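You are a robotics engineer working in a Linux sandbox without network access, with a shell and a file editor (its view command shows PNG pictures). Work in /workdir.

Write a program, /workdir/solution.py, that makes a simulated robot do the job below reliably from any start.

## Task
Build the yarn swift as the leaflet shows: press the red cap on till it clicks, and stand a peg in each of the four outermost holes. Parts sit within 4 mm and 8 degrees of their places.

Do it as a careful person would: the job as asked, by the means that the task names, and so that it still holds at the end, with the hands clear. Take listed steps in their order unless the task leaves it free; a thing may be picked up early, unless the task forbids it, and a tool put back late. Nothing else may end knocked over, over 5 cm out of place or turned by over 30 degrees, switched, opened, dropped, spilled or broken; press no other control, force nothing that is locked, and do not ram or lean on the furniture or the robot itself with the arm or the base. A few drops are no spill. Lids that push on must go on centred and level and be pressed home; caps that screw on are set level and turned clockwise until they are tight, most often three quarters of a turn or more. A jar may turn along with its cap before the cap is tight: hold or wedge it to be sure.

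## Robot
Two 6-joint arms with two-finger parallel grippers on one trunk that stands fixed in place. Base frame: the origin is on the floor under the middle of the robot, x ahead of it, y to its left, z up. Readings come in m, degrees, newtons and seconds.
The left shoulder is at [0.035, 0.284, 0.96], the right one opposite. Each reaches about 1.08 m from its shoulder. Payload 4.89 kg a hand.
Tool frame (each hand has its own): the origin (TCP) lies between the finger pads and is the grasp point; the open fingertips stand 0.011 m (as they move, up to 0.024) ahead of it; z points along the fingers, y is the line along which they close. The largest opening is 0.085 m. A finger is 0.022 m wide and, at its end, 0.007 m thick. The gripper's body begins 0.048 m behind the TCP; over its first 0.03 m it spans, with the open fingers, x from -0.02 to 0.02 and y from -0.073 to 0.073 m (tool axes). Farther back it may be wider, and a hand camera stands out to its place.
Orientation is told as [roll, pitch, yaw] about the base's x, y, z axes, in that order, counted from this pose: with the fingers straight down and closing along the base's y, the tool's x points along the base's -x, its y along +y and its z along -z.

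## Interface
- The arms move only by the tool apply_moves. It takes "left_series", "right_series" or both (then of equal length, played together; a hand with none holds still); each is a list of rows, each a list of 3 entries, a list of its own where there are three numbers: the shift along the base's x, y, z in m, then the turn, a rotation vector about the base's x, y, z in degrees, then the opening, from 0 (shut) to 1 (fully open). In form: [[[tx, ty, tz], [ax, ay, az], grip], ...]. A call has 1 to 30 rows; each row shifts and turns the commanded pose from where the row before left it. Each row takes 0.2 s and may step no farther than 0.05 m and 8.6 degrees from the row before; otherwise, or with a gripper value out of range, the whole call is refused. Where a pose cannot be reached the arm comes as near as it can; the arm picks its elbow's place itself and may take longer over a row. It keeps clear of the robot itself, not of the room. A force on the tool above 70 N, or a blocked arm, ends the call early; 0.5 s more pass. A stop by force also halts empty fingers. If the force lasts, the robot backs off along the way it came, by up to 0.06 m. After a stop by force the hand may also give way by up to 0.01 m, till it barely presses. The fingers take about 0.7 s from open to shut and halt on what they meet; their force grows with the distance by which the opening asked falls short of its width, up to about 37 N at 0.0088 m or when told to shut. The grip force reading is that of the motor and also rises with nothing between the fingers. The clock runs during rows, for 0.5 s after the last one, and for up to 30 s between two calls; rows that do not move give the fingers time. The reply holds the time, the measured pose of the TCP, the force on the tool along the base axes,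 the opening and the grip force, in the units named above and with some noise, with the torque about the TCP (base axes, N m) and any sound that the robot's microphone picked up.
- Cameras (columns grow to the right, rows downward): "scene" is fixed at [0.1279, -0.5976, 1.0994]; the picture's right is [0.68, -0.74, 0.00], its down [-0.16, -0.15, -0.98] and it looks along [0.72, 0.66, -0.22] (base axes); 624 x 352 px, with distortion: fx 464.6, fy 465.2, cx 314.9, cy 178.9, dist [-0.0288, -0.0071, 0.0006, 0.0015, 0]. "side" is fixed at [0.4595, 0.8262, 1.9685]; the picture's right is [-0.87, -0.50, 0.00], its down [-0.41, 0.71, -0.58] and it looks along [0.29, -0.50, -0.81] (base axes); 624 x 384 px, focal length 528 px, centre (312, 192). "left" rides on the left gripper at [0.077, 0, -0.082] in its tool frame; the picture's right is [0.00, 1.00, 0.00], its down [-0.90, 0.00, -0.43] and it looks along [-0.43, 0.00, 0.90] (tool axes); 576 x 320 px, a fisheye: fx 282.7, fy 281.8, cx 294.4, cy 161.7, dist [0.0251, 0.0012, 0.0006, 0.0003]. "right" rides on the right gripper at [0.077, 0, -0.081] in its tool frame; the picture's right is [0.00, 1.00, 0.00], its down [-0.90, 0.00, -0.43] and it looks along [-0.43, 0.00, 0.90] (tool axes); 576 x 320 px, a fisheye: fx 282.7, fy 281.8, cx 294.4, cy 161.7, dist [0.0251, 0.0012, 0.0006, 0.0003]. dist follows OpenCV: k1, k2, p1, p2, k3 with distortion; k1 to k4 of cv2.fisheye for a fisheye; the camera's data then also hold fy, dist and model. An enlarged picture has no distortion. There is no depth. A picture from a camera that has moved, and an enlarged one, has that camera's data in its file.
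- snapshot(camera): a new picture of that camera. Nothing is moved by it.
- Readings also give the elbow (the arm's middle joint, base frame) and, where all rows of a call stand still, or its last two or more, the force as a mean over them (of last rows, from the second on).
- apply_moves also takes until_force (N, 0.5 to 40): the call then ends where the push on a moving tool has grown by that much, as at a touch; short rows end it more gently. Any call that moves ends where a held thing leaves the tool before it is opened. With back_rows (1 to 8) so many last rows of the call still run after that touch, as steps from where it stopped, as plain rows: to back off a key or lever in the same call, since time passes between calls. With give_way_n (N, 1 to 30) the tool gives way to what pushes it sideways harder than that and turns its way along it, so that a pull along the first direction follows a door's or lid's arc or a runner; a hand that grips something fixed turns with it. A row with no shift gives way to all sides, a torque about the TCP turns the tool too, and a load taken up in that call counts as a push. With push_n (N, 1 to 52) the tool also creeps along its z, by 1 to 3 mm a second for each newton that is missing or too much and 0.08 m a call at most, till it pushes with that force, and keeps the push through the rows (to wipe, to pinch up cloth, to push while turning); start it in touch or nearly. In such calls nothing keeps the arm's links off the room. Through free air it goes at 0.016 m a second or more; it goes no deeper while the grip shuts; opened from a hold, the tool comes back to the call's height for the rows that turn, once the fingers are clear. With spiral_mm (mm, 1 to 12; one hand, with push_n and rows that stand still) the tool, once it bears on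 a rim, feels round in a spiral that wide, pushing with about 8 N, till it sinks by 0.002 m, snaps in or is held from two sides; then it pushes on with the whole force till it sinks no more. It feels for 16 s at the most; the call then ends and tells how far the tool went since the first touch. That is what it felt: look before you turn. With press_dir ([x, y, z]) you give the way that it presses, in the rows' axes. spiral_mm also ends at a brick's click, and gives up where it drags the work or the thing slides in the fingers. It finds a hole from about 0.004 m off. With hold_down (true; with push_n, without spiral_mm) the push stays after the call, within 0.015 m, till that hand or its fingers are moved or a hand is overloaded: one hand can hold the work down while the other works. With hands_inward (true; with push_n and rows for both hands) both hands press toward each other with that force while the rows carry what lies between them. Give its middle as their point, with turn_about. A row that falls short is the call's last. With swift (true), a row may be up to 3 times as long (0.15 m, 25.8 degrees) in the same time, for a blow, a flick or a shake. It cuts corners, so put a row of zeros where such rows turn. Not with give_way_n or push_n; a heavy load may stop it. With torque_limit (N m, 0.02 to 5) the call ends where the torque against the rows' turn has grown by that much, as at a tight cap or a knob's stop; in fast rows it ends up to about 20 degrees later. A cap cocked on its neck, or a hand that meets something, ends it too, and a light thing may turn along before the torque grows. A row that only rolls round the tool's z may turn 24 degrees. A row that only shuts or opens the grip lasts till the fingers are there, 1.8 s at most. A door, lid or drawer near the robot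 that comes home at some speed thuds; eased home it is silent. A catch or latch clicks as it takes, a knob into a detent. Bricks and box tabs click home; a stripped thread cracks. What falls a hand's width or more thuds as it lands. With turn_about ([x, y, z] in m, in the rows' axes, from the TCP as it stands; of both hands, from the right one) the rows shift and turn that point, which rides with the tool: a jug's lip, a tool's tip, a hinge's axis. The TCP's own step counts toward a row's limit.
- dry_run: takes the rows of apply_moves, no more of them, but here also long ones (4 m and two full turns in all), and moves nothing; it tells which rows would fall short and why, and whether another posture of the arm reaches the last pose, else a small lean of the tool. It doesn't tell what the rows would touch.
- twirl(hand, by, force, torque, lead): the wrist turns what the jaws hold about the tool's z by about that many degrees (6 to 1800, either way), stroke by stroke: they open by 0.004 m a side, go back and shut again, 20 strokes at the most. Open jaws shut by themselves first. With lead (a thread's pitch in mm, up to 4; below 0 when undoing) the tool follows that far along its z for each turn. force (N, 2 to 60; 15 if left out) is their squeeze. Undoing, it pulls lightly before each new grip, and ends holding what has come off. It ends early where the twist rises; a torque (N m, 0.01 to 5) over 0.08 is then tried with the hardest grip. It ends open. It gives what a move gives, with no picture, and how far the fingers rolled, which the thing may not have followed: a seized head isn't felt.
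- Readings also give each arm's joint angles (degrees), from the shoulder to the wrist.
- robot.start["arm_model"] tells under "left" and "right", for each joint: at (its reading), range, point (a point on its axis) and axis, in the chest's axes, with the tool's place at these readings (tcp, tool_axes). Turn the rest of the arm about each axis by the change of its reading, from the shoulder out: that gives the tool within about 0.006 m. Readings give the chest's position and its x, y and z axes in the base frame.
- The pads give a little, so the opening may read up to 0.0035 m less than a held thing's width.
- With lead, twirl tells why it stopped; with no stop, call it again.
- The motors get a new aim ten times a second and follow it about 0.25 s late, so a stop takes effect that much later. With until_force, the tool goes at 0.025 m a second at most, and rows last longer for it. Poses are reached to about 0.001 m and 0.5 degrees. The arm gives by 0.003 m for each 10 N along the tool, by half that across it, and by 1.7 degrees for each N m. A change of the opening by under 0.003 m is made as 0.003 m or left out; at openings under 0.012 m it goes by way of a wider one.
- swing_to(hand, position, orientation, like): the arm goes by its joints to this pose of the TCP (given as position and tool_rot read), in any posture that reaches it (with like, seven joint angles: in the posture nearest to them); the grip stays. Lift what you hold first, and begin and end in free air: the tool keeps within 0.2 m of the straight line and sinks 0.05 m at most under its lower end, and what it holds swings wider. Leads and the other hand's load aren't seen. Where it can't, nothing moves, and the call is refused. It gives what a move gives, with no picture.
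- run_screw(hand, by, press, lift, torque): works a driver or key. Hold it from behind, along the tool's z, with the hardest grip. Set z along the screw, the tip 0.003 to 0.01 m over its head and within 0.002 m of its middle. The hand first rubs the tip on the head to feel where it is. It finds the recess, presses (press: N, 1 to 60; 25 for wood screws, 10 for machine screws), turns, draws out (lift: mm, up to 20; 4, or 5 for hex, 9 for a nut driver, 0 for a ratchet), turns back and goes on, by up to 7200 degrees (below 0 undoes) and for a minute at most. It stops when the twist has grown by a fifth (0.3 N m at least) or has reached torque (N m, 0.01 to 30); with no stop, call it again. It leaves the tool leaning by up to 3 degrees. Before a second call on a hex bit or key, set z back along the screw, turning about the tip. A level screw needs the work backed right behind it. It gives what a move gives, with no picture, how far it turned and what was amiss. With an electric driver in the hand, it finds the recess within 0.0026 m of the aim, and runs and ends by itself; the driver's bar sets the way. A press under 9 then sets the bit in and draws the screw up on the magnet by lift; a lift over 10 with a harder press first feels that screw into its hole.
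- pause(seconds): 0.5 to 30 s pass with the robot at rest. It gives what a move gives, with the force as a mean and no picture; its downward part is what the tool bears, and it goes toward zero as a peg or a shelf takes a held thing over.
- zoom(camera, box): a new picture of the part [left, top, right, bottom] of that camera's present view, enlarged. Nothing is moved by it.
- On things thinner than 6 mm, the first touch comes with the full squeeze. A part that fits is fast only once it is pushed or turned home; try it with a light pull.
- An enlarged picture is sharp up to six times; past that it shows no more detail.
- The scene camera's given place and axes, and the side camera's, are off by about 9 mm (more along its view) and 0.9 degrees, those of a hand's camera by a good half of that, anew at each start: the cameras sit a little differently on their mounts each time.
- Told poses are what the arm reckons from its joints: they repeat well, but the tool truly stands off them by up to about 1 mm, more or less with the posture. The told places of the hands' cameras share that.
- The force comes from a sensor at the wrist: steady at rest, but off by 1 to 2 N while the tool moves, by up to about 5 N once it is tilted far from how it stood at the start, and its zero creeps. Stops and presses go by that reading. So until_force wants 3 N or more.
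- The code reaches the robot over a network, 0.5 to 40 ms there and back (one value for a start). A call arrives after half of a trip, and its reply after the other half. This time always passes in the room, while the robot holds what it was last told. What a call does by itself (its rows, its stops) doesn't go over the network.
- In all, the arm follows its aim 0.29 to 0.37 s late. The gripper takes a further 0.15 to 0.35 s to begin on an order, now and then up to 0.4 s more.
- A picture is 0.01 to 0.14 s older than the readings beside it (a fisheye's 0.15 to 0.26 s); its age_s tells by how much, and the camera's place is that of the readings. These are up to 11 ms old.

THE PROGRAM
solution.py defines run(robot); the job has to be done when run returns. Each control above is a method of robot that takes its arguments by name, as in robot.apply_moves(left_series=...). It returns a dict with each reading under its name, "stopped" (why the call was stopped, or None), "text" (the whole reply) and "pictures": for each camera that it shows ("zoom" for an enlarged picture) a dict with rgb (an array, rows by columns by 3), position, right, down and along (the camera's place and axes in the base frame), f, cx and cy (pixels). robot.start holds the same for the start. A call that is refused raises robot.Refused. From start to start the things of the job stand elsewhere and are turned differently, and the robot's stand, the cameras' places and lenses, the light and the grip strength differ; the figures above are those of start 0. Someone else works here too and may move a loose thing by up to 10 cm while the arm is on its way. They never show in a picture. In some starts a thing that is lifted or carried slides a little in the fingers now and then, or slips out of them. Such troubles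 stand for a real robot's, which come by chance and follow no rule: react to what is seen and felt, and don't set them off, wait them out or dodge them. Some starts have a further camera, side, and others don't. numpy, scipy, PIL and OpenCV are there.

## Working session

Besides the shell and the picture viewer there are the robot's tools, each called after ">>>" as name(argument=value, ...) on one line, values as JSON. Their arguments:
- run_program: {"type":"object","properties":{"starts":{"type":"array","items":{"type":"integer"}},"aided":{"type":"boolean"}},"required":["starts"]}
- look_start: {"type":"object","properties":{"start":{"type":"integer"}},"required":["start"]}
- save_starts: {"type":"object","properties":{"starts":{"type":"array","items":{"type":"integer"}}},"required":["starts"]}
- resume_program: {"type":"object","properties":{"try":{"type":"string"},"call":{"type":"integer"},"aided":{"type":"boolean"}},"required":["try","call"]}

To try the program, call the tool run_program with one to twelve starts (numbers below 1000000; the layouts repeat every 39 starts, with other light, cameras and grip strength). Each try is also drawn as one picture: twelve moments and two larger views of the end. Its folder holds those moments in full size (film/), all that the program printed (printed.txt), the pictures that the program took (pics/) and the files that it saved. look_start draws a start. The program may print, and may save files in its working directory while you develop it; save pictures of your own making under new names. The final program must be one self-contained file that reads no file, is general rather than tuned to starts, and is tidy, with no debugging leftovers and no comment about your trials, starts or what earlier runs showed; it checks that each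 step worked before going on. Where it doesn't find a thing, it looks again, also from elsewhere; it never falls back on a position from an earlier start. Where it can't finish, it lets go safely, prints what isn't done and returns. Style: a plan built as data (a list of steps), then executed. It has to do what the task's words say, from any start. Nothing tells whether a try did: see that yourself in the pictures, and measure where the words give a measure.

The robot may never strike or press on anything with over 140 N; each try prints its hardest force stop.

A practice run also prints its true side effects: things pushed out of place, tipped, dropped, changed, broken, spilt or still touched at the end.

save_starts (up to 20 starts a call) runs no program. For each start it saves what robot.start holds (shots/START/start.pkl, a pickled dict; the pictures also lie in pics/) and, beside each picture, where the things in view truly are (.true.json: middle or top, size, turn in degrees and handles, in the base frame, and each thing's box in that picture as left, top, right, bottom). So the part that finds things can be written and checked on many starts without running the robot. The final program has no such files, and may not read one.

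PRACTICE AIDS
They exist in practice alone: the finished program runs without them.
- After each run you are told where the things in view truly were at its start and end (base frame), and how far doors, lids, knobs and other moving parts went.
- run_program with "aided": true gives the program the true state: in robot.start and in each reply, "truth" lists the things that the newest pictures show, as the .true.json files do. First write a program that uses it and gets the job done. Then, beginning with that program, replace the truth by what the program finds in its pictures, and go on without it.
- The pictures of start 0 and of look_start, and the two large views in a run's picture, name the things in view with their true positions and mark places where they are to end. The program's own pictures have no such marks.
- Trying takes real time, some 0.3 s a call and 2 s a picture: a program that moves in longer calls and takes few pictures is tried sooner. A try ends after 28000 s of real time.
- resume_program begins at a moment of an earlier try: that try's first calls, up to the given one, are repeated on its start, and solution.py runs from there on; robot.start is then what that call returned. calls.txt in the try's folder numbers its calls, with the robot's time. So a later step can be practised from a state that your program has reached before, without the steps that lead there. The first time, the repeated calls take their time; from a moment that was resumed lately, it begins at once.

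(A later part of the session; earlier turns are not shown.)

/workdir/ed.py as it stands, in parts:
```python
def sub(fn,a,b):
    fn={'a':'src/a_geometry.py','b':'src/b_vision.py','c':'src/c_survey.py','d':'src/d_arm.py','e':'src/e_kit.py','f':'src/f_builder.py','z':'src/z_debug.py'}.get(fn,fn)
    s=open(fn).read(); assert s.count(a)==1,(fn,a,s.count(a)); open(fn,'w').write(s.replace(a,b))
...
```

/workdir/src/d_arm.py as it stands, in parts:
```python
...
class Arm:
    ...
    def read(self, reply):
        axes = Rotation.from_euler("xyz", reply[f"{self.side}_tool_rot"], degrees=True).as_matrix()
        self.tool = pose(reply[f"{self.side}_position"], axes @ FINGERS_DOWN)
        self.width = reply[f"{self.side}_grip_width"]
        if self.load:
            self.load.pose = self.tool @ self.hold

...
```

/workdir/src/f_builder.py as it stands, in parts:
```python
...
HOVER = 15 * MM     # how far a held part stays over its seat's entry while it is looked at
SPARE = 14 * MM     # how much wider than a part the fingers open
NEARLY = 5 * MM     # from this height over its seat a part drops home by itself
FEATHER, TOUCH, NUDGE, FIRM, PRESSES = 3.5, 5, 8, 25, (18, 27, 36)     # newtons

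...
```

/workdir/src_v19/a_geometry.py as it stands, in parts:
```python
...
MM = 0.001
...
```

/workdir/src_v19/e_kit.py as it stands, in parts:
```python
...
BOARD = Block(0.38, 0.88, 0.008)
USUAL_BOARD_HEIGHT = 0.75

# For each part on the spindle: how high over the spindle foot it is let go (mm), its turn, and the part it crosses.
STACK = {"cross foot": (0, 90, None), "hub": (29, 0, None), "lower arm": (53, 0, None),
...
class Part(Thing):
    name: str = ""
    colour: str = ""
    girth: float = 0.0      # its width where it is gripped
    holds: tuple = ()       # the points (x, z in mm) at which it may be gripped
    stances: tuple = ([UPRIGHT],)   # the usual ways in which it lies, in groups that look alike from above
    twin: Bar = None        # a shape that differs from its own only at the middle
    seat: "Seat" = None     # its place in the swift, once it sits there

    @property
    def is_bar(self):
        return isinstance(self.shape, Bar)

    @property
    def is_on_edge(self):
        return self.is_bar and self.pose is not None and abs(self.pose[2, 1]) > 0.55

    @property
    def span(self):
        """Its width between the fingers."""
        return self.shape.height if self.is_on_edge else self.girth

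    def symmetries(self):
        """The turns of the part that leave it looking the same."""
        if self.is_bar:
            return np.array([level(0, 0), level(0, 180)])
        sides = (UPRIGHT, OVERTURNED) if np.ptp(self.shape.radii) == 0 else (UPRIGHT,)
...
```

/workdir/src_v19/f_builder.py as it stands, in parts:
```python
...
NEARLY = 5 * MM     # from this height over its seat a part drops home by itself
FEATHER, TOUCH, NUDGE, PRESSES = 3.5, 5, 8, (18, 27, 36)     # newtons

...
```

```bash
cd /workdir && sed -n 420,800p src/f_builder.py
```

```text
        return best

    def best_press(self, part, shift=0 * UP):
        """The best hand and pose from a part's middle to set the shut fingertips on it and draw it by the shift."""
        turns, best = np.array(list(product(range(-120, 121, 15), range(0, 51, 10)))), Way()
        column = line(0 * UP, 0.06 * UP, 0.2 * MM)
        top = column[np.argmax(part.distance(part.pose[:3, 3] + column) > 0)]
        presses = np.array([pose(top, tool_axes(*angles)) @ pose((-0.01, 0, -fingertip_reach(0))) for angles in turns])
        tools = pose(part.pose[:3, 3]) @ presses
        for arm in self.arms:
            costs = (turns[:, 1] / 20) ** 2 + 0.3 * np.abs(arm.joints(tools) - arm.joints(arm.tool)).sum(1)
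            costs[arm.gaps(tools, [part], MM)[:, 0] < -1.5 * MM] = np.inf
            for offset in (0 * UP, 0.025 * UP, 0.05 * UP, shift / 2, shift, shift + 0.05 * UP):
                gaps = arm.gaps(pose(offset) @ tools, self.obstacles(part), MM).min(1) / MM
                costs += arm.strain(pose(offset) @ tools) / 6 + np.where(gaps > 2.5, np.maximum(8 - gaps, 0), np.inf)
            if costs.min() < best.cost:
                best = Way(costs.min(), arm, part, part.seat, presses[costs.argmin()])
        return best

    def poise(self, way):
        """Brings the shut fingertips just over a part; returns the tool pose in which they touch it."""
        tool, self.inspected = pose(way.part.pose[:3, 3]) @ way.grasp, False
        way.arm.open_to(0)
        self.travel(way.arm, raised(tool, 0.03))
        if way.arm.move(raised(tool, 5 * MM), 0.004, until_force=TOUCH):
            raise Setback(f"the fingers met something on their way to the {way.part.name}")
        return tool

    def hover(self, way):
        """Brings the open fingers over the grasp."""
        way.arm.open_to(way.part.span + SPARE)
        self.travel(way.arm, raised(way.part.pose @ way.grasp, self.lift_for(way.part, way.part.pose)))

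    def close_on(self, way):
        arm, part = way.arm, way.part
        tool, self.inspected = part.pose @ way.grasp, False
        above = raised(tool, self.lift_for(part, part.pose) - 0.01)
        if apart(arm.tool, above) > 0.02:
            self.hover(way)
        touched = arm.follow(straight(arm.aim, above, 0.005) + straight(above, tool, 0.005), until_force=TOUCH + 1)
        if touched and apart(arm.tool, tool) > 2 * MM:
            raise Setback(f"the fingers met something on their way to the {part.name}")
        arm.open_to(0)
        if abs(arm.width - part.span + MM) > 3.5 * MM:
            raise Setback(f"the fingers did not close on the {part.name}")

    def pick(self, way):
        arm, part, planned = way.arm, way.part, way.part.pose
        self.hover(way)
        self.confirm(arm, part)
        if apart(planned, part.pose) > 8 * MM:
            raise Setback(f"the {part.name} has moved")
        self.close_on(way)
        arm.load, arm.hold = part, inverse(way.grasp)
        arm.rise(self.lift_for(part, part.pose))

    def check_hold(self, arm, seat):
        """Measures how the part lies in the fingers and, in the same picture, where its support is."""
        part, sight = arm.load, arm.sight(arm.tool)
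        entry = seat.pose[:3, 3] + UP * (seat.depth - part.shape.height / 2 - 0.015)
        points = np.r_[carry(part.pose, sight.edges(part, [])[0][:, 0]), [entry]]
        views = [arm.close_up(points[np.linalg.norm(points - sight.eye, axis=1) > 0.075], 0.012)]
        firm, slid = (fit(views, part.shape, part.pose, spread, self.others(), arm.tool[:3, :3])
                      for spread in ((0.8, 0.5, 0.8, 0.3, 1, 0.3), (6, 0.7, 6, 1, 8, 1)))
        found = slid if slid.support > firm.support + 0.1 else firm
        if found.support < SURE:
            raise Setback(f"the {part.name} is not to be made out in the fingers")
        part.pose, arm.hold = found.pose, inverse(arm.tool) @ found.pose
        if seat.support is self.foot:
            self.refit(self.foot, views, (1.5, 1.5, 0.5, 0.05, 0.05, 0.15))
        elif seat.support is not self.board:
            self.refit(seat.support, views, (1.2, 1.2, 0.5, 0.1, 0.1, 0.6))

    def line_up(self, arm, seat, height):
        """Holds the part over the seat and measures it in the fingers; returns the tool pose that seats it."""
        part = arm.load
        for _ in range(3):
            twist = self.best_twist(arm, seat)
            if twist is None:
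                raise Setback(f"the {part.name} lies badly in the fingers")
            self.travel(arm, raised(seat.pose @ twist @ inverse(arm.hold), height))
            before = part.pose
            self.check_hold(arm, seat)
            if apart(before, part.pose) < 3 * MM and np.linalg.norm(turn_between(before, part.pose)) < 3:
                break
        return seat.pose @ twist @ inverse(arm.hold)

    def slide(self, arm, seat, tool, force):
        """Lowers the held part, slowly where it enters something, till it is home or caught; returns the way left."""
        left = arm.aim[2, 3] - tool[2, 3]
        heights = np.r_[0:0.033:1.5 * MM, 0.033:seat.depth - 8 * MM:5 * MM]
        heights = np.r_[heights, heights[-1] + 1.5 * MM:left:1.5 * MM]
        arm.follow([raised(arm.aim, height - left) for height in heights[heights < left - MM][::-1]], until_force=force)
        return arm.tool[2, 3] - tool[2, 3]

    def thread(self, arm, seat, tool):
        """Slides the held part down the spindle, feeling round if a nudge does not free it; tells if it got home."""
        for _ in range(4):
            caught = self.slide(arm, seat, tool, TOUCH)
            if caught > NEARLY and self.slide(arm, seat, tool, NUDGE) > max(caught - 3 * MM, NEARLY):
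                arm.follow([arm.aim], push_n=NUDGE, spiral_mm=2, press_dir=[0, 0, -1])
            left = arm.tool[2, 3] - tool[2, 3]
            if left < NEARLY:
                if apart(arm.tool, easy := raised(tool, max(left, 0))) > 1.5 * MM:
                    arm.move(easy)
                return True
            if left > caught - 1.5 * MM:
                break
        return False

    def plug(self, arm, seat, tool):
        """Feels the held peg into its hole, very lightly, for the arm under it is a long lever on the cap."""
        for shift in (0 * UP, *1.3 * MM * spokes(6)):
            if shift.any():
                arm.move(raised(pose(shift) @ tool, seat.depth + 4 * MM), 0.003)
            arm.move(raised(pose(shift) @ tool, 2 * MM), 1.2 * MM, until_force=FEATHER)
            if arm.tool[2, 3] - tool[2, 3] < NEARLY:
                return True
            arm.move(raised(arm.aim, tool[2, 3] + seat.depth + 2 * MM - arm.aim[2, 3]), 0.003)
        return False

    def set_down(self, arm, seat, tool):
        arm.move(raised(tool, -MM), 1.5 * MM, until_force=TOUCH)
        return arm.tool[2, 3] - tool[2, 3] < NEARLY + MM

    def place(self, arm, seat):
        """Takes the held part over the seat, lowers it in and lets go."""
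        on_board = seat.support is self.board
        lower = self.set_down if on_board else self.thread if seat.support is self.foot else self.plug
        height = seat.depth + HOVER + 0.03 * on_board
        for attempt in range(3):
            if attempt and not on_board:
                self.measure_swift(arm)
            tool = self.line_up(arm, seat, height)
            blocked = arm.move(raised(tool, seat.depth + 4 * MM), 0.003, until_force=TOUCH)
            if not blocked and lower(arm, seat, tool):
                part, arm.load = arm.load, None
                return self.let_go(arm, part)
            arm.rise(tool[2, 3] + height - arm.aim[2, 3])
        raise Setback(f"the {arm.load.name} does not go into its seat")

    def let_go(self, arm, part):
        arm.open_to(part.span + SPARE)
        arm.rise(min(self.lift_for(part, part.pose), 0.08))
        arm.follow([arm.aim] * 2)

    def check_seat(self, arm, part, seat):
        """Looks at a part and notes whether it sits in this seat of the swift."""
        if part is self.cap and self.cap_has_clicked():
            part.seat = seat
            return
        part.seat = None
        self.confirm(arm, part, seat.pose)
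        if seat.support is not self.board:
            if not seat.holds(part):
                self.measure_swift(arm)
            part.seat = seat if seat.holds(part) else None

    def transfer(self, way):
        if way.seat.support is not self.board:
            self.measure_swift(way.arm)
        self.pick(way)
        self.place(way.arm, way.seat)
        self.check_seat(way.arm, way.part, way.seat)

    def swing_rotor(self, angle):
        """Grips the lower arm and leads it round the spindle by this angle."""
        way, part = self.best_swing(angle), self.rotor[0]
        if not way.arm:
            raise Setback("there is no way to swing the arms")
        self.measure_swift(way.arm)
        self.hover(way)
        self.close_on(way)
        swings = np.linspace(0, angle, 2 + int(abs(angle) / 2))[1:]
        way.arm.follow([part.pose @ level(0, swing) @ way.grasp for swing in swings], until_force=NUDGE)
        self.put(part, way.arm.tool @ inverse(way.grasp))
        self.let_go(way.arm, part)
        self.measure_swift(way.arm)

    def make_room(self, candidates, seat):
        """Swings the arms aside if it is they that keep the hand from the candidates; tells whether it did."""
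        for angle in (30, -30, 45, -45) if self.rotor[0].seat else ():
            with self.imagining(self.rotor[0], self.rotor[0].pose @ level(0, angle)):
                helps = self.next_way(candidates, seat).arm
            if helps and self.best_swing(angle).arm:
                self.swing_rotor(angle)
                return True
        return False

    def drag(self, way, shift):
        """Draws a part over the board under the fingertips."""
        arm, part = way.arm, way.part
        arm.move(raised(self.poise(way), -5 * MM), 1.2 * MM, until_force=FEATHER)
        arm.move(pose(shift) @ arm.aim, 0.004, push_n=FIRM if part.is_bar else TOUCH, press_dir=[0, 0, -1])
        arm.rise(0.06)
        arm.open_to(part.span + SPARE)
        self.put(part, pose(shift) @ part.pose)
        self.confirm(arm, part)

    def can_slide(self, part, shift):
        """Whether a part can slide by the shift without running into anything or far off the board."""
        swept = part.outline() + np.linspace(0, 1.1, 20)[:, None, None] * shift
        gaps = np.array([thing.distance(swept).min(1) for thing in (self.board, *self.others(part))])
        is_free = np.all(gaps > np.minimum(gaps[:, :1], 0) - MM)
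        return is_free and self.board.distance(part.pose[:3, 3] + shift) < 0.035

    def draw_out(self, candidates, seat):
        """Drags one of the candidates from where the fingers cannot get round it; tells whether it did."""
        for shift, part in product(np.r_[0.04 * spokes(16), 0.08 * spokes(16)], candidates):
            if self.can_slide(part, shift) and (way := self.best_press(part, shift)).arm:
                with self.imagining(part, pose(shift) @ part.pose):
                    helps = self.next_way([part], seat).arm
                if helps:
                    self.drag(way, shift)
                    return True
        return False

    def bring(self, candidates, seat):
        """Takes one of the candidates to the seat, or a step nearer to it."""
        for part in candidates:
            if part.pose is None:
                self.follow_up(part, [seat.pose, raised(seat.pose, min(part.shape.height, TENON))])
        self.find_lost()
        for part in candidates:
            if seat.holds(part):
                part.seat = seat
                return
        way = self.next_way(candidates, seat)
        if not way.arm and (self.make_room(candidates, seat) or self.draw_out(candidates, seat)):
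            way = self.next_way(candidates, seat)
        if not way.arm:
            self.lose(candidates[0])
            raise Setback(f"there is no way to grip the {candidates[0].name}")
        self.transfer(way)

    def stack(self, name):
        part, (height, yaw, mate) = self.parts[name], STACK[name]
        depth = SPINDLE.height - height * MM + part.shape.height / 2
        self.bring([part], Seat(self.foot, level(UP * height * MM, yaw), depth, self.parts.get(mate)))

    def stand_peg(self, _number):
        self.bring([peg for peg in self.pegs if not peg.seat], self.free_holes()[0])

    def press_cap(self):
        """Presses on the cap, harder each time, until it is heard to click."""
        way = self.best_press(self.cap)
        if not way.arm:
            raise Setback("there is no way to press the cap")
        way.arm.open_to(self.cap.span + SPARE)
        self.travel(way.arm, raised(pose(self.cap.pose[:3, 3]) @ way.grasp, 0.04))
        self.check_seat(way.arm, self.cap, self.cap.seat)
        if not self.cap.seat:
            raise Setback("the cap is not on the spindle")
        tool = self.poise(way)
        for force in PRESSES:
            if not self.cap_has_clicked():
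                way.arm.move(raised(tool, -0.02), 1.5 * MM, until_force=force)
        way.arm.rise(0.05)
        way.arm.open_to(self.cap.span + SPARE)

    def align_rotor(self, _tolerance):
        self.swing_rotor(-self.rotor_turn())

    def inspect(self):
        arm = self.nearest_arm(self.foot)
        self.measure_swift(arm)
        for peg in self.pegs:
            self.check_seat(arm, peg, peg.seat)
        self.inspected = True

    def park(self):
        for arm in self.arms:
            self.travel(arm, arm.home)

    def put_down(self, arm):
        """Sets the held part down by touch: on a free place if the hand can get to one, else where it is."""
        part = arm.load
        for rest in self.rests(part):
            twist = self.best_twist(arm, rest)
            if rest.support is self.board and twist is not None:
                with suppress(Setback):
                    self.travel(arm, raised(rest.pose @ twist @ inverse(arm.hold), 0.04))
                    break
        with suppress(Setback):
            arm.move(raised(arm.aim, self.height - part.outline()[:, 2].min() - 0.01), 0.002, until_force=TOUCH)

    def recover(self, thorough):
        """After a setback: leaves both hands empty and clear of the table, and if need be checks the loose parts."""
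        for arm in self.arms:
            if arm.load:
                if arm.width > arm.load.span - 6 * MM:
                    self.put_down(arm)
                self.lose(arm.load)
                arm.load = None
            with suppress(Setback):
                if arm.grip == 0:
                    arm.open_to(arm.width + SPARE)
                if arm.tool[2, 3] < self.height + 0.2:
                    arm.rise(0.06)
        for part in self.loose() if thorough else ():
            with suppress(Setback):
                self.confirm(self.nearest_arm(part), part)

    def knows_board(self):
        return self.board.pose is not None

    def knows_foot(self):
        return self.foot.pose is not None

    def knows_parts(self):
        return bool(self.fixtures)

    def is_stacked(self, name):
        return self.parts[name].seat is not None

    def cap_has_clicked(self):
        return re.findall("snap|click|pop", " ".join(self.sounds))[-1:] in (["snap"], ["click"])

    def peg_stands(self, number):
        return sum(peg.seat is not None for peg in self.pegs) >= number

    def rotor_turn(self):
        return wrapped(heading(self.rotor[0].pose[:3, 0]) - heading(self.foot.pose[:3, 0]), 180)

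    def rotor_is_aligned(self, tolerance):
        return self.is_stacked("lower arm") and abs(self.rotor_turn()) < tolerance

    def is_inspected(self):
        return self.inspected

    def hands_are_clear(self):
        return all(apart(arm.tool, arm.home) < 0.02 for arm in self.arms)


# ---------------------------------------------------------------- the plan

@dataclass(frozen=True)
class Step:
    aim: str
    action: Callable
    is_done: Callable
    details: tuple = ()


PLAN = [
    Step("look over the table", Builder.survey, Builder.knows_board),
    Step("find the spindle foot", Builder.find_foot, Builder.knows_foot),
    Step("find the loose parts", Builder.find_all, Builder.knows_parts),
    Step("slot the cross foot into the spindle foot", Builder.stack, Builder.is_stacked, ("cross foot",)),
    Step("slide the hub on", Builder.stack, Builder.is_stacked, ("hub",)),
    Step("lay the first arm on, notch up", Builder.stack, Builder.is_stacked, ("lower arm",)),
    Step("slot the second arm into it", Builder.stack, Builder.is_stacked, ("upper arm",)),
    Step("slide the collar on", Builder.stack, Builder.is_stacked, ("collar",)),
    Step("set the cap on", Builder.stack, Builder.is_stacked, ("cap",)),
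    Step("press the cap till it clicks", Builder.press_cap, Builder.cap_has_clicked),
    Step("bring the arms near the feet", Builder.align_rotor, Builder.rotor_is_aligned, (15,)),
    *(Step(f"stand peg {number}", Builder.stand_peg, Builder.peg_stands, (number,)) for number in (1, 2, 3, 4)),
    Step("leave the arms over the feet", Builder.align_rotor, Builder.rotor_is_aligned, (4,)),
    Step("look over the finished swift", Builder.inspect, Builder.is_inspected),
    Step("take the hands away", Builder.park, Builder.hands_are_clear),
]
MOST_ATTEMPTS = 12


def run(robot):
    """Always works on the first step that is not done, so that a step which comes undone is done again."""
    builder, attempts = Builder(robot), Counter()
    while open_steps := [step for step in PLAN if not step.is_done(builder, *step.details)]:
        step = open_steps[0]
        attempts[step] += 1
        if attempts[step] > MOST_ATTEMPTS:
            with suppress(Setback, robot.Refused):
                builder.park()
            print("Not done: " + "; ".join(step.aim for step in open_steps))
            return
        try:
            step.action(builder, *step.details)
        except (Setback, robot.Refused) as setback:
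            print(f"{step.aim}: {setback}")
            builder.recover(thorough=attempts[step] % 3 == 0)
    print("The yarn swift is built.")
```

```bash
cd /workdir && cat src/d_arm.py && cat t_move.py && cat ed.py && cat hack_bars.py hack_resume.py
```

```text
# ---------------------------------------------------------------- the arms

FULL_OPENING = 0.085


class Setback(Exception):
    """A step did not go as planned."""


class OutOfSight(Setback):
    """The hand cannot get to a place from which to look."""


def straight(start, goal, step):
    """Poses along the straight way to the goal, at most a step and 7 degrees apart."""
    count = int(np.ceil(max(apart(start, goal) / step, np.linalg.norm(turn_between(start, goal)) / 7, 1)))
    return [between(start, goal, share) for share in np.arange(1, count + 1) / count]


class Arm:
    """One arm with its gripper and camera. `load` is the part it holds, `hold` that part's pose in the tool."""

    def __init__(self, robot, side, sounds):
        self.robot, self.side, self.sounds = robot, side, sounds
        model = robot.start["arm_model"][side]
        base, shoulder, _, elbow, wrist, bend, _ = np.array(model["point"])
        _, across, _, _, _, link, along = np.array(model["axis"])
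        self.base = pose(base + robot.start["chest position"])
        self.mirror = np.diag([1, -np.sign(base[1]), 1, 1])
        self.upper = np.linalg.norm(np.cross(elbow - shoulder, across))
        self.fore = np.linalg.norm(np.cross(wrist - elbow, across))
        self.offset = abs((bend - base) @ across)
        self.link, self.hand = np.abs(np.array([link, along]) @ (model["tcp"] - bend))
        self.home = self.on_own_side((0.5, 0.5, 1.08), 0)
        self.load, self.hold, self.grip = None, None, 1.0
        self.read(robot.start)
        self.aim = self.tool
        self.lens, self.mount = robot.start["pictures"][side], np.eye(4)
        self.camera = inverse(self.tool) @ told_frame(self.lens)

    def on_own_side(self, position, lean):
        return pose(np.array(position) * [1, np.sign(self.base[1, 3]), 1], tool_axes(0, lean))

    def joints(self, tools):
        """Swing, shoulder, elbow, wrist link, bend and roll angles (radians); out of reach the elbow stays bent."""
        local = self.mirror @ inverse(self.base) @ tools @ self.mirror
        thumb, along = local[..., :3, 0], local[..., :3, 2]
        x, y, _ = np.moveaxis(wrist := local[..., :3, 3] - self.hand * along, -1, 0)
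        swing = np.arctan2(y, x) - np.arcsin(np.minimum(self.offset / np.hypot(x, y), 1))
        ahead = np.stack([np.cos(swing), np.sin(swing), 0 * swing], -1)
        side = np.cross(UP, ahead)
        link = unit(np.cross(along, side))
        out, high = dot(wrist - self.link * link, ahead), dot(wrist - self.link * link, UP)
        stretch = (out ** 2 + high ** 2 - self.upper ** 2 - self.fore ** 2) / (2 * self.upper * self.fore)
        elbow = np.arccos(np.clip(stretch, -1, 0.99))
        shoulder = np.arctan2(out, high) - np.arctan2(self.fore * np.sin(elbow), self.upper + self.fore * np.cos(elbow))
        return np.stack([swing, shoulder, elbow, np.arctan2(dot(link, ahead), link[..., 2]),
                         np.arccos(np.clip(dot(along, side), -1, 1)),
                         np.arctan2(-dot(thumb, np.cross(along, link)), -dot(thumb, link))], -1)

    def chain(self, joints):
        """The tool poses at these angles, and the three points of the wrist."""
        swing, shoulder, elbow, pitch, bend, roll = np.moveaxis(joints, -1, 0)[..., None]
        ahead = np.concatenate([np.cos(swing), np.sin(swing), 0 * swing], -1)
        side = np.cross(UP, ahead)
        upper, fore, link = (np.sin(slope) * ahead + np.cos(slope) * UP
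                             for slope in (shoulder, shoulder + elbow, pitch))
        along = np.cos(bend) * side + np.sin(bend) * np.cross(side, link)
        thumb = -np.cos(roll) * link - np.sin(roll) * np.cross(along, link)
        points = np.cumsum([self.upper * upper + self.fore * fore, self.offset * side, self.link * link,
                            self.hand * along], 0)
        tools = np.tile(np.eye(4), (*joints.shape[:-1], 1, 1))
        tools[..., :3, :] = np.stack([thumb, np.cross(along, thumb), along, points[3]], -1)
        wrist = carry(self.base @ self.mirror, np.moveaxis(points[:3], 0, -2))
        return self.base @ self.mirror @ tools @ self.mirror, wrist

    def strain(self, tools):
        """Zero for tool poses that the arm takes with ease, infinite for those it cannot take."""
        _, _, elbow, pitch, bend, roll = np.moveaxis(np.degrees(self.joints(tools)), -1, 0)
        margin = np.min([elbow - 12, 60 - np.abs(bend - 90), 168 - np.abs(roll), 65 - np.abs(pitch - 85)], 0)
        return np.where(margin > 0, (np.maximum(25 - margin, 0) / 12) ** 2, np.inf)

    def gaps(self, tools, things, width=None):
        """The room between each thing and the hand at each tool pose: as it is now, or empty at the given width."""
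        balls = gripper_balls(round(width or self.width, 3))
        if self.load and not width:
            points = carry(self.hold, self.load.shape.edges[::5, 0])
            balls = np.r_[balls, np.c_[points, np.zeros(len(points))]]
        centres = balls[:, :3] @ tools[:, :3, :3].transpose(0, 2, 1) + tools[:, None, :3, 3]
        centres = np.concatenate([centres, self.chain(self.joints(tools))[1]], 1)
        radii = np.r_[balls[:, 3], [0.06] * 3]
        return np.stack([(thing.distance(centres) - radii).min(1) for thing in things], 1)

    def route(self, goal, height, direct):
        """Tool poses up to the height, across and down to the goal, by the joints or with the TCP going straight."""
        corners = np.array([self.aim, *(raised(end, max(0, height - end[2, 3])) for end in (self.aim, goal)), goal])
        legs = []
        for ends in zip(corners, corners[1:]):
            start, end = self.joints(np.array(ends))
            legs.append(self.chain(np.linspace(start, end, 2 + int(np.abs(end - start).sum() / 0.03)))[0])
            if direct:
                legs[-1][:, :3, 3] = np.linspace(ends[0][:3, 3], ends[1][:3, 3], len(legs[-1]))
        return np.concatenate(legs)

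    def listen(self, reply):
        self.sounds += re.findall(r"heard: (.*)", reply["text"])
        return reply

    def read(self, reply):
        axes = Rotation.from_euler("xyz", reply[f"{self.side}_tool_rot"], degrees=True).as_matrix()
        self.tool = pose(reply[f"{self.side}_position"], axes @ FINGERS_DOWN)
        self.width = reply[f"{self.side}_grip_width"]
        if self.load:
            self.load.pose = self.tool @ self.hold

    def follow(self, tools, **options):
        """Moves through the tool poses; tells whether a touch ended the move. `aim` is the pose last commanded."""
        for first in range(0, len(tools), 30):
            steps = list(zip([self.aim, *tools[first:]], tools[first:first + 30]))
            rows = [[(after - before)[:3, 3].tolist(), turn_between(before, after).tolist(), self.grip]
                    for before, after in steps]
            reply = self.listen(self.robot.apply_moves(**{f"{self.side}_series": rows}, **options))
            self.read(reply)
            self.aim = steps[-1][1]
            if reply["stopped"]:
                passed = (between(*step, share) for step in steps for share in np.linspace(0, 1, 9))
                self.aim = min(passed, key=lambda tool: apart(tool, self.tool))
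            adrift = "push_n" in options or apart(self.aim, self.tool) > 3 * MM
            self.aim = between(self.aim, self.tool, 1 if adrift else 0 if options else 0.25)
            if self.load and self.width < self.load.span - 6 * MM:
                raise Setback(f"the {self.load.name} left the fingers")
            if reply["stopped"]:
                if "as much as was asked" not in reply["stopped"] and "push_n" not in options:
                    raise Setback(reply["stopped"])
                return True
        return False

    def move(self, goal, step=0.03, **options):
        return self.follow(straight(self.aim, goal, step), **options)

    def rise(self, height):
        """Goes straight up, gently at first."""
        start = raised(self.aim, min(height, 0.02))
        self.follow([*straight(self.aim, start, 0.007), *straight(start, raised(self.aim, height), 0.02)])

    def open_to(self, width):
        grip = float(np.clip(width / FULL_OPENING, 0, 1))
        if grip != self.grip:
            self.grip = grip
            self.follow([self.aim])

    def state(self, tool):
        """What a camera's view depends on: its mount, the tool's pose, the opening and the load."""
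        return self.mount, tool, round(self.width, 3), self.load and Thing(self.load.shape, tool @ self.hold)

    def sight(self, tool):
        return Sight(self.lens, tool @ self.camera, *self.state(tool))

    def overview(self):
        reply = self.listen(self.robot.snapshot(camera=self.side))
        return View(reply["pictures"][self.side], *self.state(self.tool))

    def close_up(self, points, margin):
        """An enlarged picture of these points with a margin round them."""
        sight = self.sight(self.tool)
        pixels = sight.pixels(points)
        low, high = np.clip([pixels.min(0), pixels.max(0)], 0, sight.size)
        half = np.max(high - low) / 2 + margin / MM * sight.pixels_per_mm(points.mean(0))
        half = np.minimum(max(half, 48), sight.size / 2)
        centre = np.clip((low + high) / 2, half, sight.size - half)
        box = np.r_[centre - half, centre + half].astype(int).tolist()
        reply = self.listen(self.robot.zoom(camera=self.side, box=box))
        return View(reply["pictures"]["zoom"], *self.state(self.tool))
exec(open('t_plan.py').read().split("if __name__")[0])
# one part moved by up to 10 cm just before its step: can the planner finish?
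import io,contextlib
rng=np.random.default_rng(int(sys.argv[1])); N=int(sys.argv[2]); names=sys.argv[3:]; Builder.transfer=fake; Builder.lose=lambda s,p:None
acts=[]
def sw(s,a): acts.append('swing'); s.put(s.rotor[0],s.rotor[0].pose@level(0,a))
def dr(s,w,sh): acts.append(f'drag {w.part.name} {desc(w.grasp)} {w.arm.side} {sh[:2]*1e3}'); w.part.pose=pose(sh)@w.part.pose
def tr(s,w):
    if getattr(w,'spare',SPARE)!=SPARE: acts.append('tight')
    fake(s,w)
Builder.swing_rotor=sw; Builder.drag=dr; Builder.transfer=tr
G={}; _g=Part.grips
def grips(s):
    k=s.shape,s.is_on_edge
    if k not in G: G[k]=_g(s)
    return G[k]
Part.grips=grips
res=Counter()
for k in range(N):
    s=int(rng.integers(20)); b=world(s); b.t=time.time(); name=str(rng.choice(names))
    for n,(h,yaw,mate) in STACK.items():
        if n==name: break
        p=b.parts[n]; p.seat=Seat(b.foot,level(UP*h*MM,yaw),0,b.parts.get(mate)); p.pose=p.seat.pose
    part=b.parts[name]; st=[x for x in PLAN if x.details==(name,)][0]
    def gap(P):
        me=Thing(part.shape,P)
        return min(min(o.distance(me.outline()).min(),me.distance(o.outline()).min()) for o in b.others(part) if isinstance(o,Part) or o.shape.length<.1)
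    for _ in range(300):
        a=rng.uniform(0,7); d=rng.uniform(.03,.1)*np.array([np.cos(a),np.sin(a),0]); P=pose(d)@part.pose
        ends=carry(inverse(b.board.pose),Thing(part.shape,P).outline())
        if gap(P)>0.004 and ends[:,0].max()<.23 and ends[:,0].min()>-.24 and abs(ends[:,1]).max()<.5: break
    part.pose=P; acts.clear(); n=0; t=time.time()
    near=min(b.others(part),key=lambda o:o.distance(Thing(part.shape,P).outline()).min()); g=gap(P)
    try:
        with contextlib.redirect_stdout(io.StringIO()):
            while not st.is_done(b,*st.details) and n<6: st.action(b,*st.details); n+=1
        r='ok' if st.is_done(b,*st.details) else 'LOOP'
    except Setback as ex: r='FAIL'
    res[r,tuple(sorted({x.split()[0] for x in acts}))]+=1
    if r!='ok' or acts:
        print(s,name,'tilt',round(tilt(P)),r,n,acts,'xy',P[:2,3]*1e3,'yaw',round(heading(P[:3,0])),'gap',round(g*1e3,1),getattr(near,'name','fixture'),f'{time.time()-t:.0f}s',flush=True)
print(res)
def sub(fn,a,b):
    fn={'a':'src/a_geometry.py','b':'src/b_vision.py','c':'src/c_survey.py','d':'src/d_arm.py','e':'src/e_kit.py','f':'src/f_builder.py','z':'src/z_debug.py'}.get(fn,fn)
    s=open(fn).read(); assert s.count(a)==1,(fn,a,s.count(a)); open(fn,'w').write(s.replace(a,b))
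def swap(fn,first,after,new):
    """replace from `first` up to (not including) `after`"""
    fn={'a':'src/a_geometry.py','b':'src/b_vision.py','c':'src/c_survey.py','d':'src/d_arm.py','e':'src/e_kit.py','f':'src/f_builder.py','z':'src/z_debug.py'}.get(fn,fn)
    s=open(fn).read(); assert s.count(first)==1,(first,s.count(first)); a=s.index(first); b=s.index(after,a+1) if after else len(s); open(fn,'w').write(s[:a]+new+s[b:])

# ---- DEV: forced drops of bars, and the run ends once the arms are on
_rng=np.random.default_rng(0); _todo=[]; _follow=Arm.follow
def _f2(s,tools,**o):
    if not _D.__dict__.get('seeded'):
        _D.seeded=1; global _rng
        _rng=np.random.default_rng(int(s.lens['rgb'].sum())+SEED); _todo.extend(NAMES)
    key=s.load and s.load.name
    if key in _todo and not o and apart(tools[0],tools[-1])>.08 and np.linalg.norm((tools[0]-tools[-1])[:2,3])>.05:
        _todo.remove(key); n=max(1,int(_rng.uniform(.3,.7)*len(tools))); p=s.load
        if n>1: _follow(s,tools[:n-1])
        s.load=None; s.grip=(p.span+.006)/FULL_OPENING; _follow(s,tools[n-1:n+1]); _log('DROPPED',p.name,s.tool[:3,3]*1e3)
        s.grip=0; s.load=p; _follow(s,[s.aim]); raise Setback('forced drop')
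    return _follow(s,tools,**o)
Arm.follow=_f2
PLAN=PLAN[:7]+PLAN[-1:]; MOST_ATTEMPTS=5

# ---- DEV: start from a resumed moment; the first plan for each bar is refused so that it is dragged
_run2=run
def run(robot):
    class R:
        Refused=robot.Refused
        def __getattr__(s,k): return getattr(robot,k)
    r=R(); r.start=robot.start
    if RESUMED:
        saved=_pk.load(open('/workdir/shots/0/start.pkl','rb'))
        r.start=dict(saved); r.start.update(robot.start); r.start.update(robot.pause(seconds=.5))
        r.start['pictures']={s:robot.snapshot(camera=s)['pictures'][s] for s in ('left','right')}
    _run2(r)
_nw=Builder.next_way; _seen=set()
def _nw2(s,c,seat):
    if c[0].name in DRAGGED and c[0].name not in _seen: _seen.add(c[0].name); return Way()
    return _nw(s,c,seat)
Builder.next_way=_nw2; Builder.make_room=lambda *a:False
PLAN=PLAN[:STEPS]+PLAN[-1:]; MOST_ATTEMPTS=4
```

```bash
cd /workdir && grep -n "def gripper_balls" -B30 -A28 src/a_geometry.py src/b_vision.py | cut -d- -f3- | cut -c1-150; cat t_plan.py; ls runs | tail -30
```

```text
    def distance(self, points):
        return self.shape.distance(carry(inverse(self.pose), points))

    def outline(self):
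        return carry(self.pose, self.shape.edges[:, 0])


def fingertip_reach(width):
    """How far the fingertips stand ahead of the TCP at this opening."""
    return np.sqrt(0.0571 ** 2 - (width / 2 - 0.0049) ** 2) - 0.0320


class Pads:
    """The edges of the wide open fingertips that the hand's own camera sees, in the tool frame."""

    def __init__(self):
        strokes = np.array([[(-10.6, 42.65, -20), (-10.6, 42.65, 6)], [(-8, 42.65, 10.7), (7, 42.65, 10.7)],
                            [(11, 44.3, -24), (11, 44.3, 6)], [(11, 49.45, -24), (11, 49.45, -3)],
                            [(11, 45, -26.5), (11, 48.5, -26.5)]]) * MM
        self.edges = np.concatenate([edge_rows(line(start, end, 0.7 * MM), end - start, (1, 0, -1), (1, 0, -1))
                                     for start, end in np.r_[strokes, strokes * (1, -1, 1)]])

    def distance(self, points):
        return np.ones(points.shape[:-1])


PADS = Pads()


@lru_cache
src/a_geometry.py:268:def gripper_balls(width):
    """The gripper as rows of (x, y, z, radius) in its tool frame."""
    gap, tip = width / 2 / MM, fingertip_reach(width) / MM
    finger = [(x, gap + 3.5, tip - z, 3.5) for x in (-7.5, -2.5, 2.5, 7.5) for z in np.arange(3.5, 35, 6)]
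    finger += [(x, gap + y, tip, 0) for x in (-11, 11) for y in (0, 7)]
    finger += [(x, gap + 9, tip - z, 4.5) for x in (-5, 5) for z in (10, 18, 26, 34)]
    finger += [(x, y, z, 7.5) for x in (-6, 6)
               for y, z in np.linspace((gap + 22, tip - 48), (56.5 + gap / 8, -62 - gap * 0.58), 6)]
    finger += [(x, y, z, 6) for x in (-13, 0, 13) for y, z in np.linspace((gap + 7, tip - 42), (13, -77), 6)]
    finger += [(0, 8, -59, 11), (0, 16, -72, 16), (0, 25, -85, 18)]
    balls = finger + [(x, -y, z, r) for x, y, z, r in finger]
    balls += [(x, y, -108, 8) for x, y, _ in 30 * spokes(14)]
    balls += [(0, 0, z, 42) for z in (-142, -175, -208, -242)]
    balls += [(80, 0, -99, 21), (55, 0, -113, 9), (-42, 0, -95, 19), (-42, 0, -110, 19)]
    return np.array(balls) * MM
exec(open('dev.py').read()); from truth import *
def world(s):
    class R: start=pickle.load(open(f'shots/{s}/start.pkl','rb'))
    b=Builder(R); T,sp=truth_of(s); b.height=.749
    b.board.pose=level((sp[0]+.005,sp[1],.7445)); b.foot.pose=level((*sp,.763),-45); k=0
    for t in T:
        n={'cross foot':'cross foot','swift hub':'hub','brass collar':'collar','spindle cap':'cap'}.get(t['name'])
        P=level(t['centre'],t['yaw'] if n=='cross foot' else 0)
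        if t['name']=='swift arm': n='lower arm' if t['tilt']<90 else 'upper arm'
        elif t['name']=='yarn peg': k+=1; n=f'peg {k}'
        elif n and t['tilt']>60: P=level(t['centre'],t['yaw'])@pose(0,LYING[0])
        elif n and t['tilt']>5: P=P@pose(0,turn([0,-t['tilt'],0]))
        if n: b.parts[n].pose=P
    b.find_all(); return b
def desc(T):
    z=T[:3,2]; l=np.degrees(np.arccos(-z[2])); return f"y{heading(np.cross(T[:3,1],UP)):.0f} l{l*(1 if T[2,0]<0 else -1):.0f}"
def fake(self,way):
    way.arm.load,way.arm.hold=way.part,inverse(way.grasp); way.twist=self.best_twist(way.arm,way.seat); way.arm.load=None
    a,b=way.part.pose@way.grasp,way.seat.pose@way.twist@way.grasp
    near=min((Thing(way.part.shape,way.seat.pose).distance(o.outline()).min(),o.name) for o in self.loose(way.part)) if self.loose(way.part) else (1,)
    if near[0]<0.02: print('      NEAR',near)
    print(f"   {way.part.name:10s} {way.arm.side[0]} cost {way.cost:.1f} pick {desc(a)} place {desc(b)} at {way.seat.pose[:2,3]} tcp {way.grasp[:3,3]*1e3} {'REST' if way.seat.support is self.board else ''} {time.time()-self.t:.1f}s"); self.t=time.time()
    way.part.pose=way.seat.pose@way.twist; way.part.seat=None if way.seat.support is self.board else way.seat
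    if way.part.is_on_edge: P=levelled(way.part.pose); P[2,3]=.749+way.part.shape.height/2; way.part.pose=P
if __name__=='__main__':
  Builder.transfer=fake
  for s in map(int,sys.argv[1:]):
    b=world(s); print(s,b.foot.pose[:2,3]); b.t=time.time()
    for st in PLAN[3:-2]:
        try:
            if st.action is Builder.press_cap: w=b.best_press(b.cap); print("   press",w.arm.side,desc(w.grasp),round(w.cost,1)); continue
            if st.action is Builder.align_rotor: 
                for an in ((-45,-30,30,45) if st.details[0]>10 else (-10,10)):
                    with b.imagining(b.rotor[0],b.rotor[0].pose@level(0,an)):
                        t=time.time(); w=b.best_swing(-an); print('   align',an,round(w.cost,1),w.arm and (w.arm.side,desc(b.rotor[0].pose@w.grasp),w.grasp[:3,3]),f'{time.time()-t:.1f}s')
                continue
            for _ in range(4):
                if not st.is_done(b,*st.details): st.action(b,*st.details)
        except Setback as e: print('   FAIL',st.aim,e)
020_start162
020_start163
020_start164
020_start165
020_start166
020_start167
021_start117
021_start118
021_start119
021_start120
021_start121
021_start122
021_start123
021_start124
022_start121
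022_start125
022_start126
022_start127
022_start128
022_start129
022_start130
022_start131
022_start132
022_start136
023_start41
023_start43
024_start41
024_start43
024_start44
024_start45
```

```bash
cd /workdir && cat src/z_debug.py; ls runs/021_start121; grep -il "moved" runs/*/printed.txt | head -50
```

```text
# ================= DEV ONLY =================
import pickle as _pk, time as _time, traceback as _tb
np.set_printoptions(precision=2, suppress=True, linewidth=200)
class _D: depth=0; f=None; fits=[]; npic=0; t=0; truth=[]; b=None; ncall=0; t0=_time.time()
def _log(*a):
    _D.f.write(f"[{_D.t:6.1f} #{_D.ncall}] "+" ".join(str(x) for x in a)+"\n"); _D.f.flush()
def _show(T): return f"{T[:3,3]*1e3} yaw {heading(T[:3,0]):.1f} tilt {tilt(T):.1f}"
def _tool(T): return f"{T[:3,3]*1e3} y{heading(np.cross(T[:3,1],UP)):.0f} l{np.degrees(np.arccos(np.clip(-T[2,2],-1,1)))*(1 if T[2,0]<0 else -1):.0f}"
_SH={id(v):k for k,v in list(globals().items()) if isinstance(v,(Bar,Round,Block,Pads))}
class _Proxy:
    def __init__(s,r): s._r=r; s.start=r.start; s.Refused=r.Refused
    def __getattr__(s,k):
        f=getattr(s._r,k)
        def g(**kw):
            _D.ncall+=1
            try: r=f(**kw)
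            except s.Refused as e: _log('REFUSED',k,e); raise
            _D.t=r.get('time',_D.t)
            if r.get('truth'): _D.truth=r['truth']
            for p in r.get('pictures',{}).values(): _D.npic+=1; p['n']=_D.ncall
            if k=='apply_moves':
                h='left' if 'left_series' in kw else 'right'
                extra=[l for l in r['text'].split('\n') if not l.startswith(('time','left','right','chest','truth'))]
                if r['stopped'] or extra or 'until_force' in kw or 'push_n' in kw or len(kw[h+'_series'])==1:
                    _log('   move',h,len(kw[h+'_series']),{a:b for a,b in kw.items() if 'series' not in a},np.array(r[h+'_position'])*1e3,'F',r[h+'_contact_force'],'T',r[h+'_wrist_torque'],'w',r[h+'_grip_width'],[e.replace('the force on the tool changed by as much as was asked; the commanded pose now lies on the row\'s line, as far along as the tool got','TOUCH') for e in extra])
            return r
        return g
def _vmeta(v): return dict(lens={k:x for k,x in v.lens.items() if k!='rgb'},mount=v.mount.copy(),tool=v._tool,width=v._width,load=v.load and (_SH[id(v.load.shape)],v.load.pose))
_vi=View.__init__
def _vinit(s,p,m,t,w,l): _vi(s,p,m,t,w,l); s._tool=t; s._width=w
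View.__init__=_vinit
_fit=fit
def fit(views,shape,guess,spread,others=(),axes=np.eye(3)):
    t=_time.time(); _D.depth+=1
    try: r=_fit(views,shape,guess,spread,others,axes)
    finally: _D.depth-=1
    if _D.depth or shape is PADS: return r
    tr=''
    if _D.truth:
        c=r.pose[:3,3]+(UP*.039 if shape is SPINDLE_FOOT else 0)
        n=min(_D.truth,key=lambda x:np.linalg.norm(c-x['centre'])); tr=f"| {n['name']} err {(c-n['centre'])*1e3} yaw {n['yaw']} tilt {n['tilt']}"
    _log(f"   fit{len(_D.fits)}",_SH[id(shape)],[v.lens['n'] for v in views],f"sup {r.support:.2f}",_show(r.pose),'d',(r.pose[:3,3]-guess[:3,3])@axes*1e3,turn_between(guess,r.pose)@axes,tr,f"{_time.time()-t:.1f}s")
    _D.fits.append(dict(views=[_vmeta(v) for v in views],shape=_SH[id(shape)],guess=guess,spread=spread,axes=axes,pose=r.pose,support=r.support,
        others=[(_SH.get(id(o.shape),(o.shape.length,o.shape.width,o.shape.height)),o.pose) for o in others]))
    return r
_cal=calibrate
def calibrate(views):
    s=_cal(views); _log('CAL',s,views[0].mount[:3,3]*1e3,turn_between(np.eye(4),views[0].mount)); return s
def _wrap(name,fmt):
    f=getattr(Builder,name); owner=Builder if name in Builder.__dict__ else Bench
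    def g(s,*a,**k):
        _D.b=s; _log(name.upper(),fmt(s,*a,**k))
        try: r=f(s,*a,**k)
        except Setback as e: _log('  !!',name,e); raise
        if isinstance(r,(bool,np.bool_)): _log('  ->',name,r)
        return r
    setattr(owner,name,g)
_wrap('transfer',lambda s,w:f"{w.part.name} {w.arm.side} cost {w.cost:.1f} pick {_tool(w.part.pose@w.grasp)} seat {w.seat.pose[:3,3]*1e3} real {_time.time()-_D.t0:.0f}")
_wrap('find',lambda s,p:p.name); _wrap('survey',lambda s:''); _wrap('recover',lambda s,thorough:thorough); _wrap('pick',lambda s,w:''); _wrap('place',lambda s,a,w:''); _wrap('put_down',lambda s,a:'')
for _n in ('thread','plug','set_down'): _wrap(_n,lambda s,a,seat,tool:_tool(tool))
_wrap('measure_swift',lambda s,a:a.side); _wrap('follow_up',lambda s,p,g:p.name+' '+_show(g[0])); _wrap('confirm',lambda s,a,p,*g:p.name)
_wrap('check_seat',lambda s,a,p,seat:_show(seat.pose))
for _n in ('press_cap','inspect'): _wrap(_n,lambda s:'')
_wrap('swing_rotor',lambda s,a:a); _wrap('drag',lambda s,w,sh:f'{w.part.name} {w.arm.side} {_show(w.part.pose)} press {_tool(w.grasp)} by {sh*1e3}'); _wrap('draw_out',lambda s,c,seat:'')
PLAN=[Step(s.aim,getattr(Builder,s.action.__name__) if s.action.__name__ in ('press_cap','inspect','survey') else s.action,s.is_done,s.details) for s in PLAN]
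_run=run
def run(robot):
    _D.f=open('debug.txt','w')
    try: _run(_Proxy(robot))
    except Exception: print(_tb.format_exc()[-1500:]); _log(_tb.format_exc())
    finally:
        if _D.b:
            for p in _D.b.parts.values(): _log('END',p.name,p.seat is not None,None if p.pose is None else _show(p.pose))
        _log('real',_time.time()-_D.t0); _pk.dump(_D.fits,open('fits.pkl','wb'))
calls.txt
debug.txt
film
film.png
fits.pkl
pics
printed.txt
solution.py
```

```bash
cd /workdir && cp -r src src_v24 && cat > /tmp/p1.py <<'EOF'
from ed import *
sub('e','''    seat: "Seat" = None     # its place in the swift, once it sits there
''','''    seat: "Seat" = None     # its place in the swift, once it sits there
    spare: float = SPARE    # how much wider than the part the fingers open
''')
sub('e','''        return self.shape.height if self.is_on_edge else self.girth
''','''        return self.shape.height if self.is_on_edge else self.girth

    @property
    def opening(self):
        return self.span + self.spare
''')
sub('e','''USUAL_BOARD_HEIGHT = 0.75
''','''USUAL_BOARD_HEIGHT = 0.75
SPARE, LEAST_SPARE = 14 * MM, 5 * MM
''')
s=open('src/f_builder.py').read()
s=s.replace("SPARE = 14 * MM     # how much wider than a part the fingers open\n","")
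s=s.replace("FEATHER, TOUCH, NUDGE, FIRM, PRESSES = 3.5, 5, 8, 25, (18, 27, 36)","FEATHER, TOUCH, NUDGE, PRESSES = 3.5, 5, 8, (18, 27, 36)")
s=s.replace("push_n=FIRM if part.is_bar else TOUCH","push_n=TOUCH")
s=s.replace("part.span + SPARE","part.opening").replace("self.cap.span + SPARE","self.cap.opening")
open('src/f_builder.py','w').write(s)
EOF
python3 /tmp/p1.py 2>&1 || PYTHONPATH=. python3 /tmp/p1.py; grep -n "SPARE\|opening" src/[e-f]*.py
```

```text
src/e_kit.py:16:SPARE, LEAST_SPARE = 14 * MM, 5 * MM
src/e_kit.py:39:    spare: float = SPARE    # how much wider than the part the fingers open
src/e_kit.py:55:    def opening(self):
src/f_builder.py:297:        gaps = arm.gaps(tools[usable], things, part.opening) / MM
src/f_builder.py:301:            if arm.gaps(way_up, things, part.opening).min() > 2.5 * MM:
src/f_builder.py:414:                    gaps = arm.gaps(part.pose @ grasps[usable], self.obstacles(part), part.opening)
src/f_builder.py:449:        way.arm.open_to(way.part.opening)
src/f_builder.py:561:        arm.open_to(part.opening)
src/f_builder.py:614:        arm.open_to(part.opening)
src/f_builder.py:667:        way.arm.open_to(self.cap.opening)
src/f_builder.py:677:        way.arm.open_to(self.cap.opening)
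src/f_builder.py:715:                    arm.open_to(arm.width + SPARE)
```

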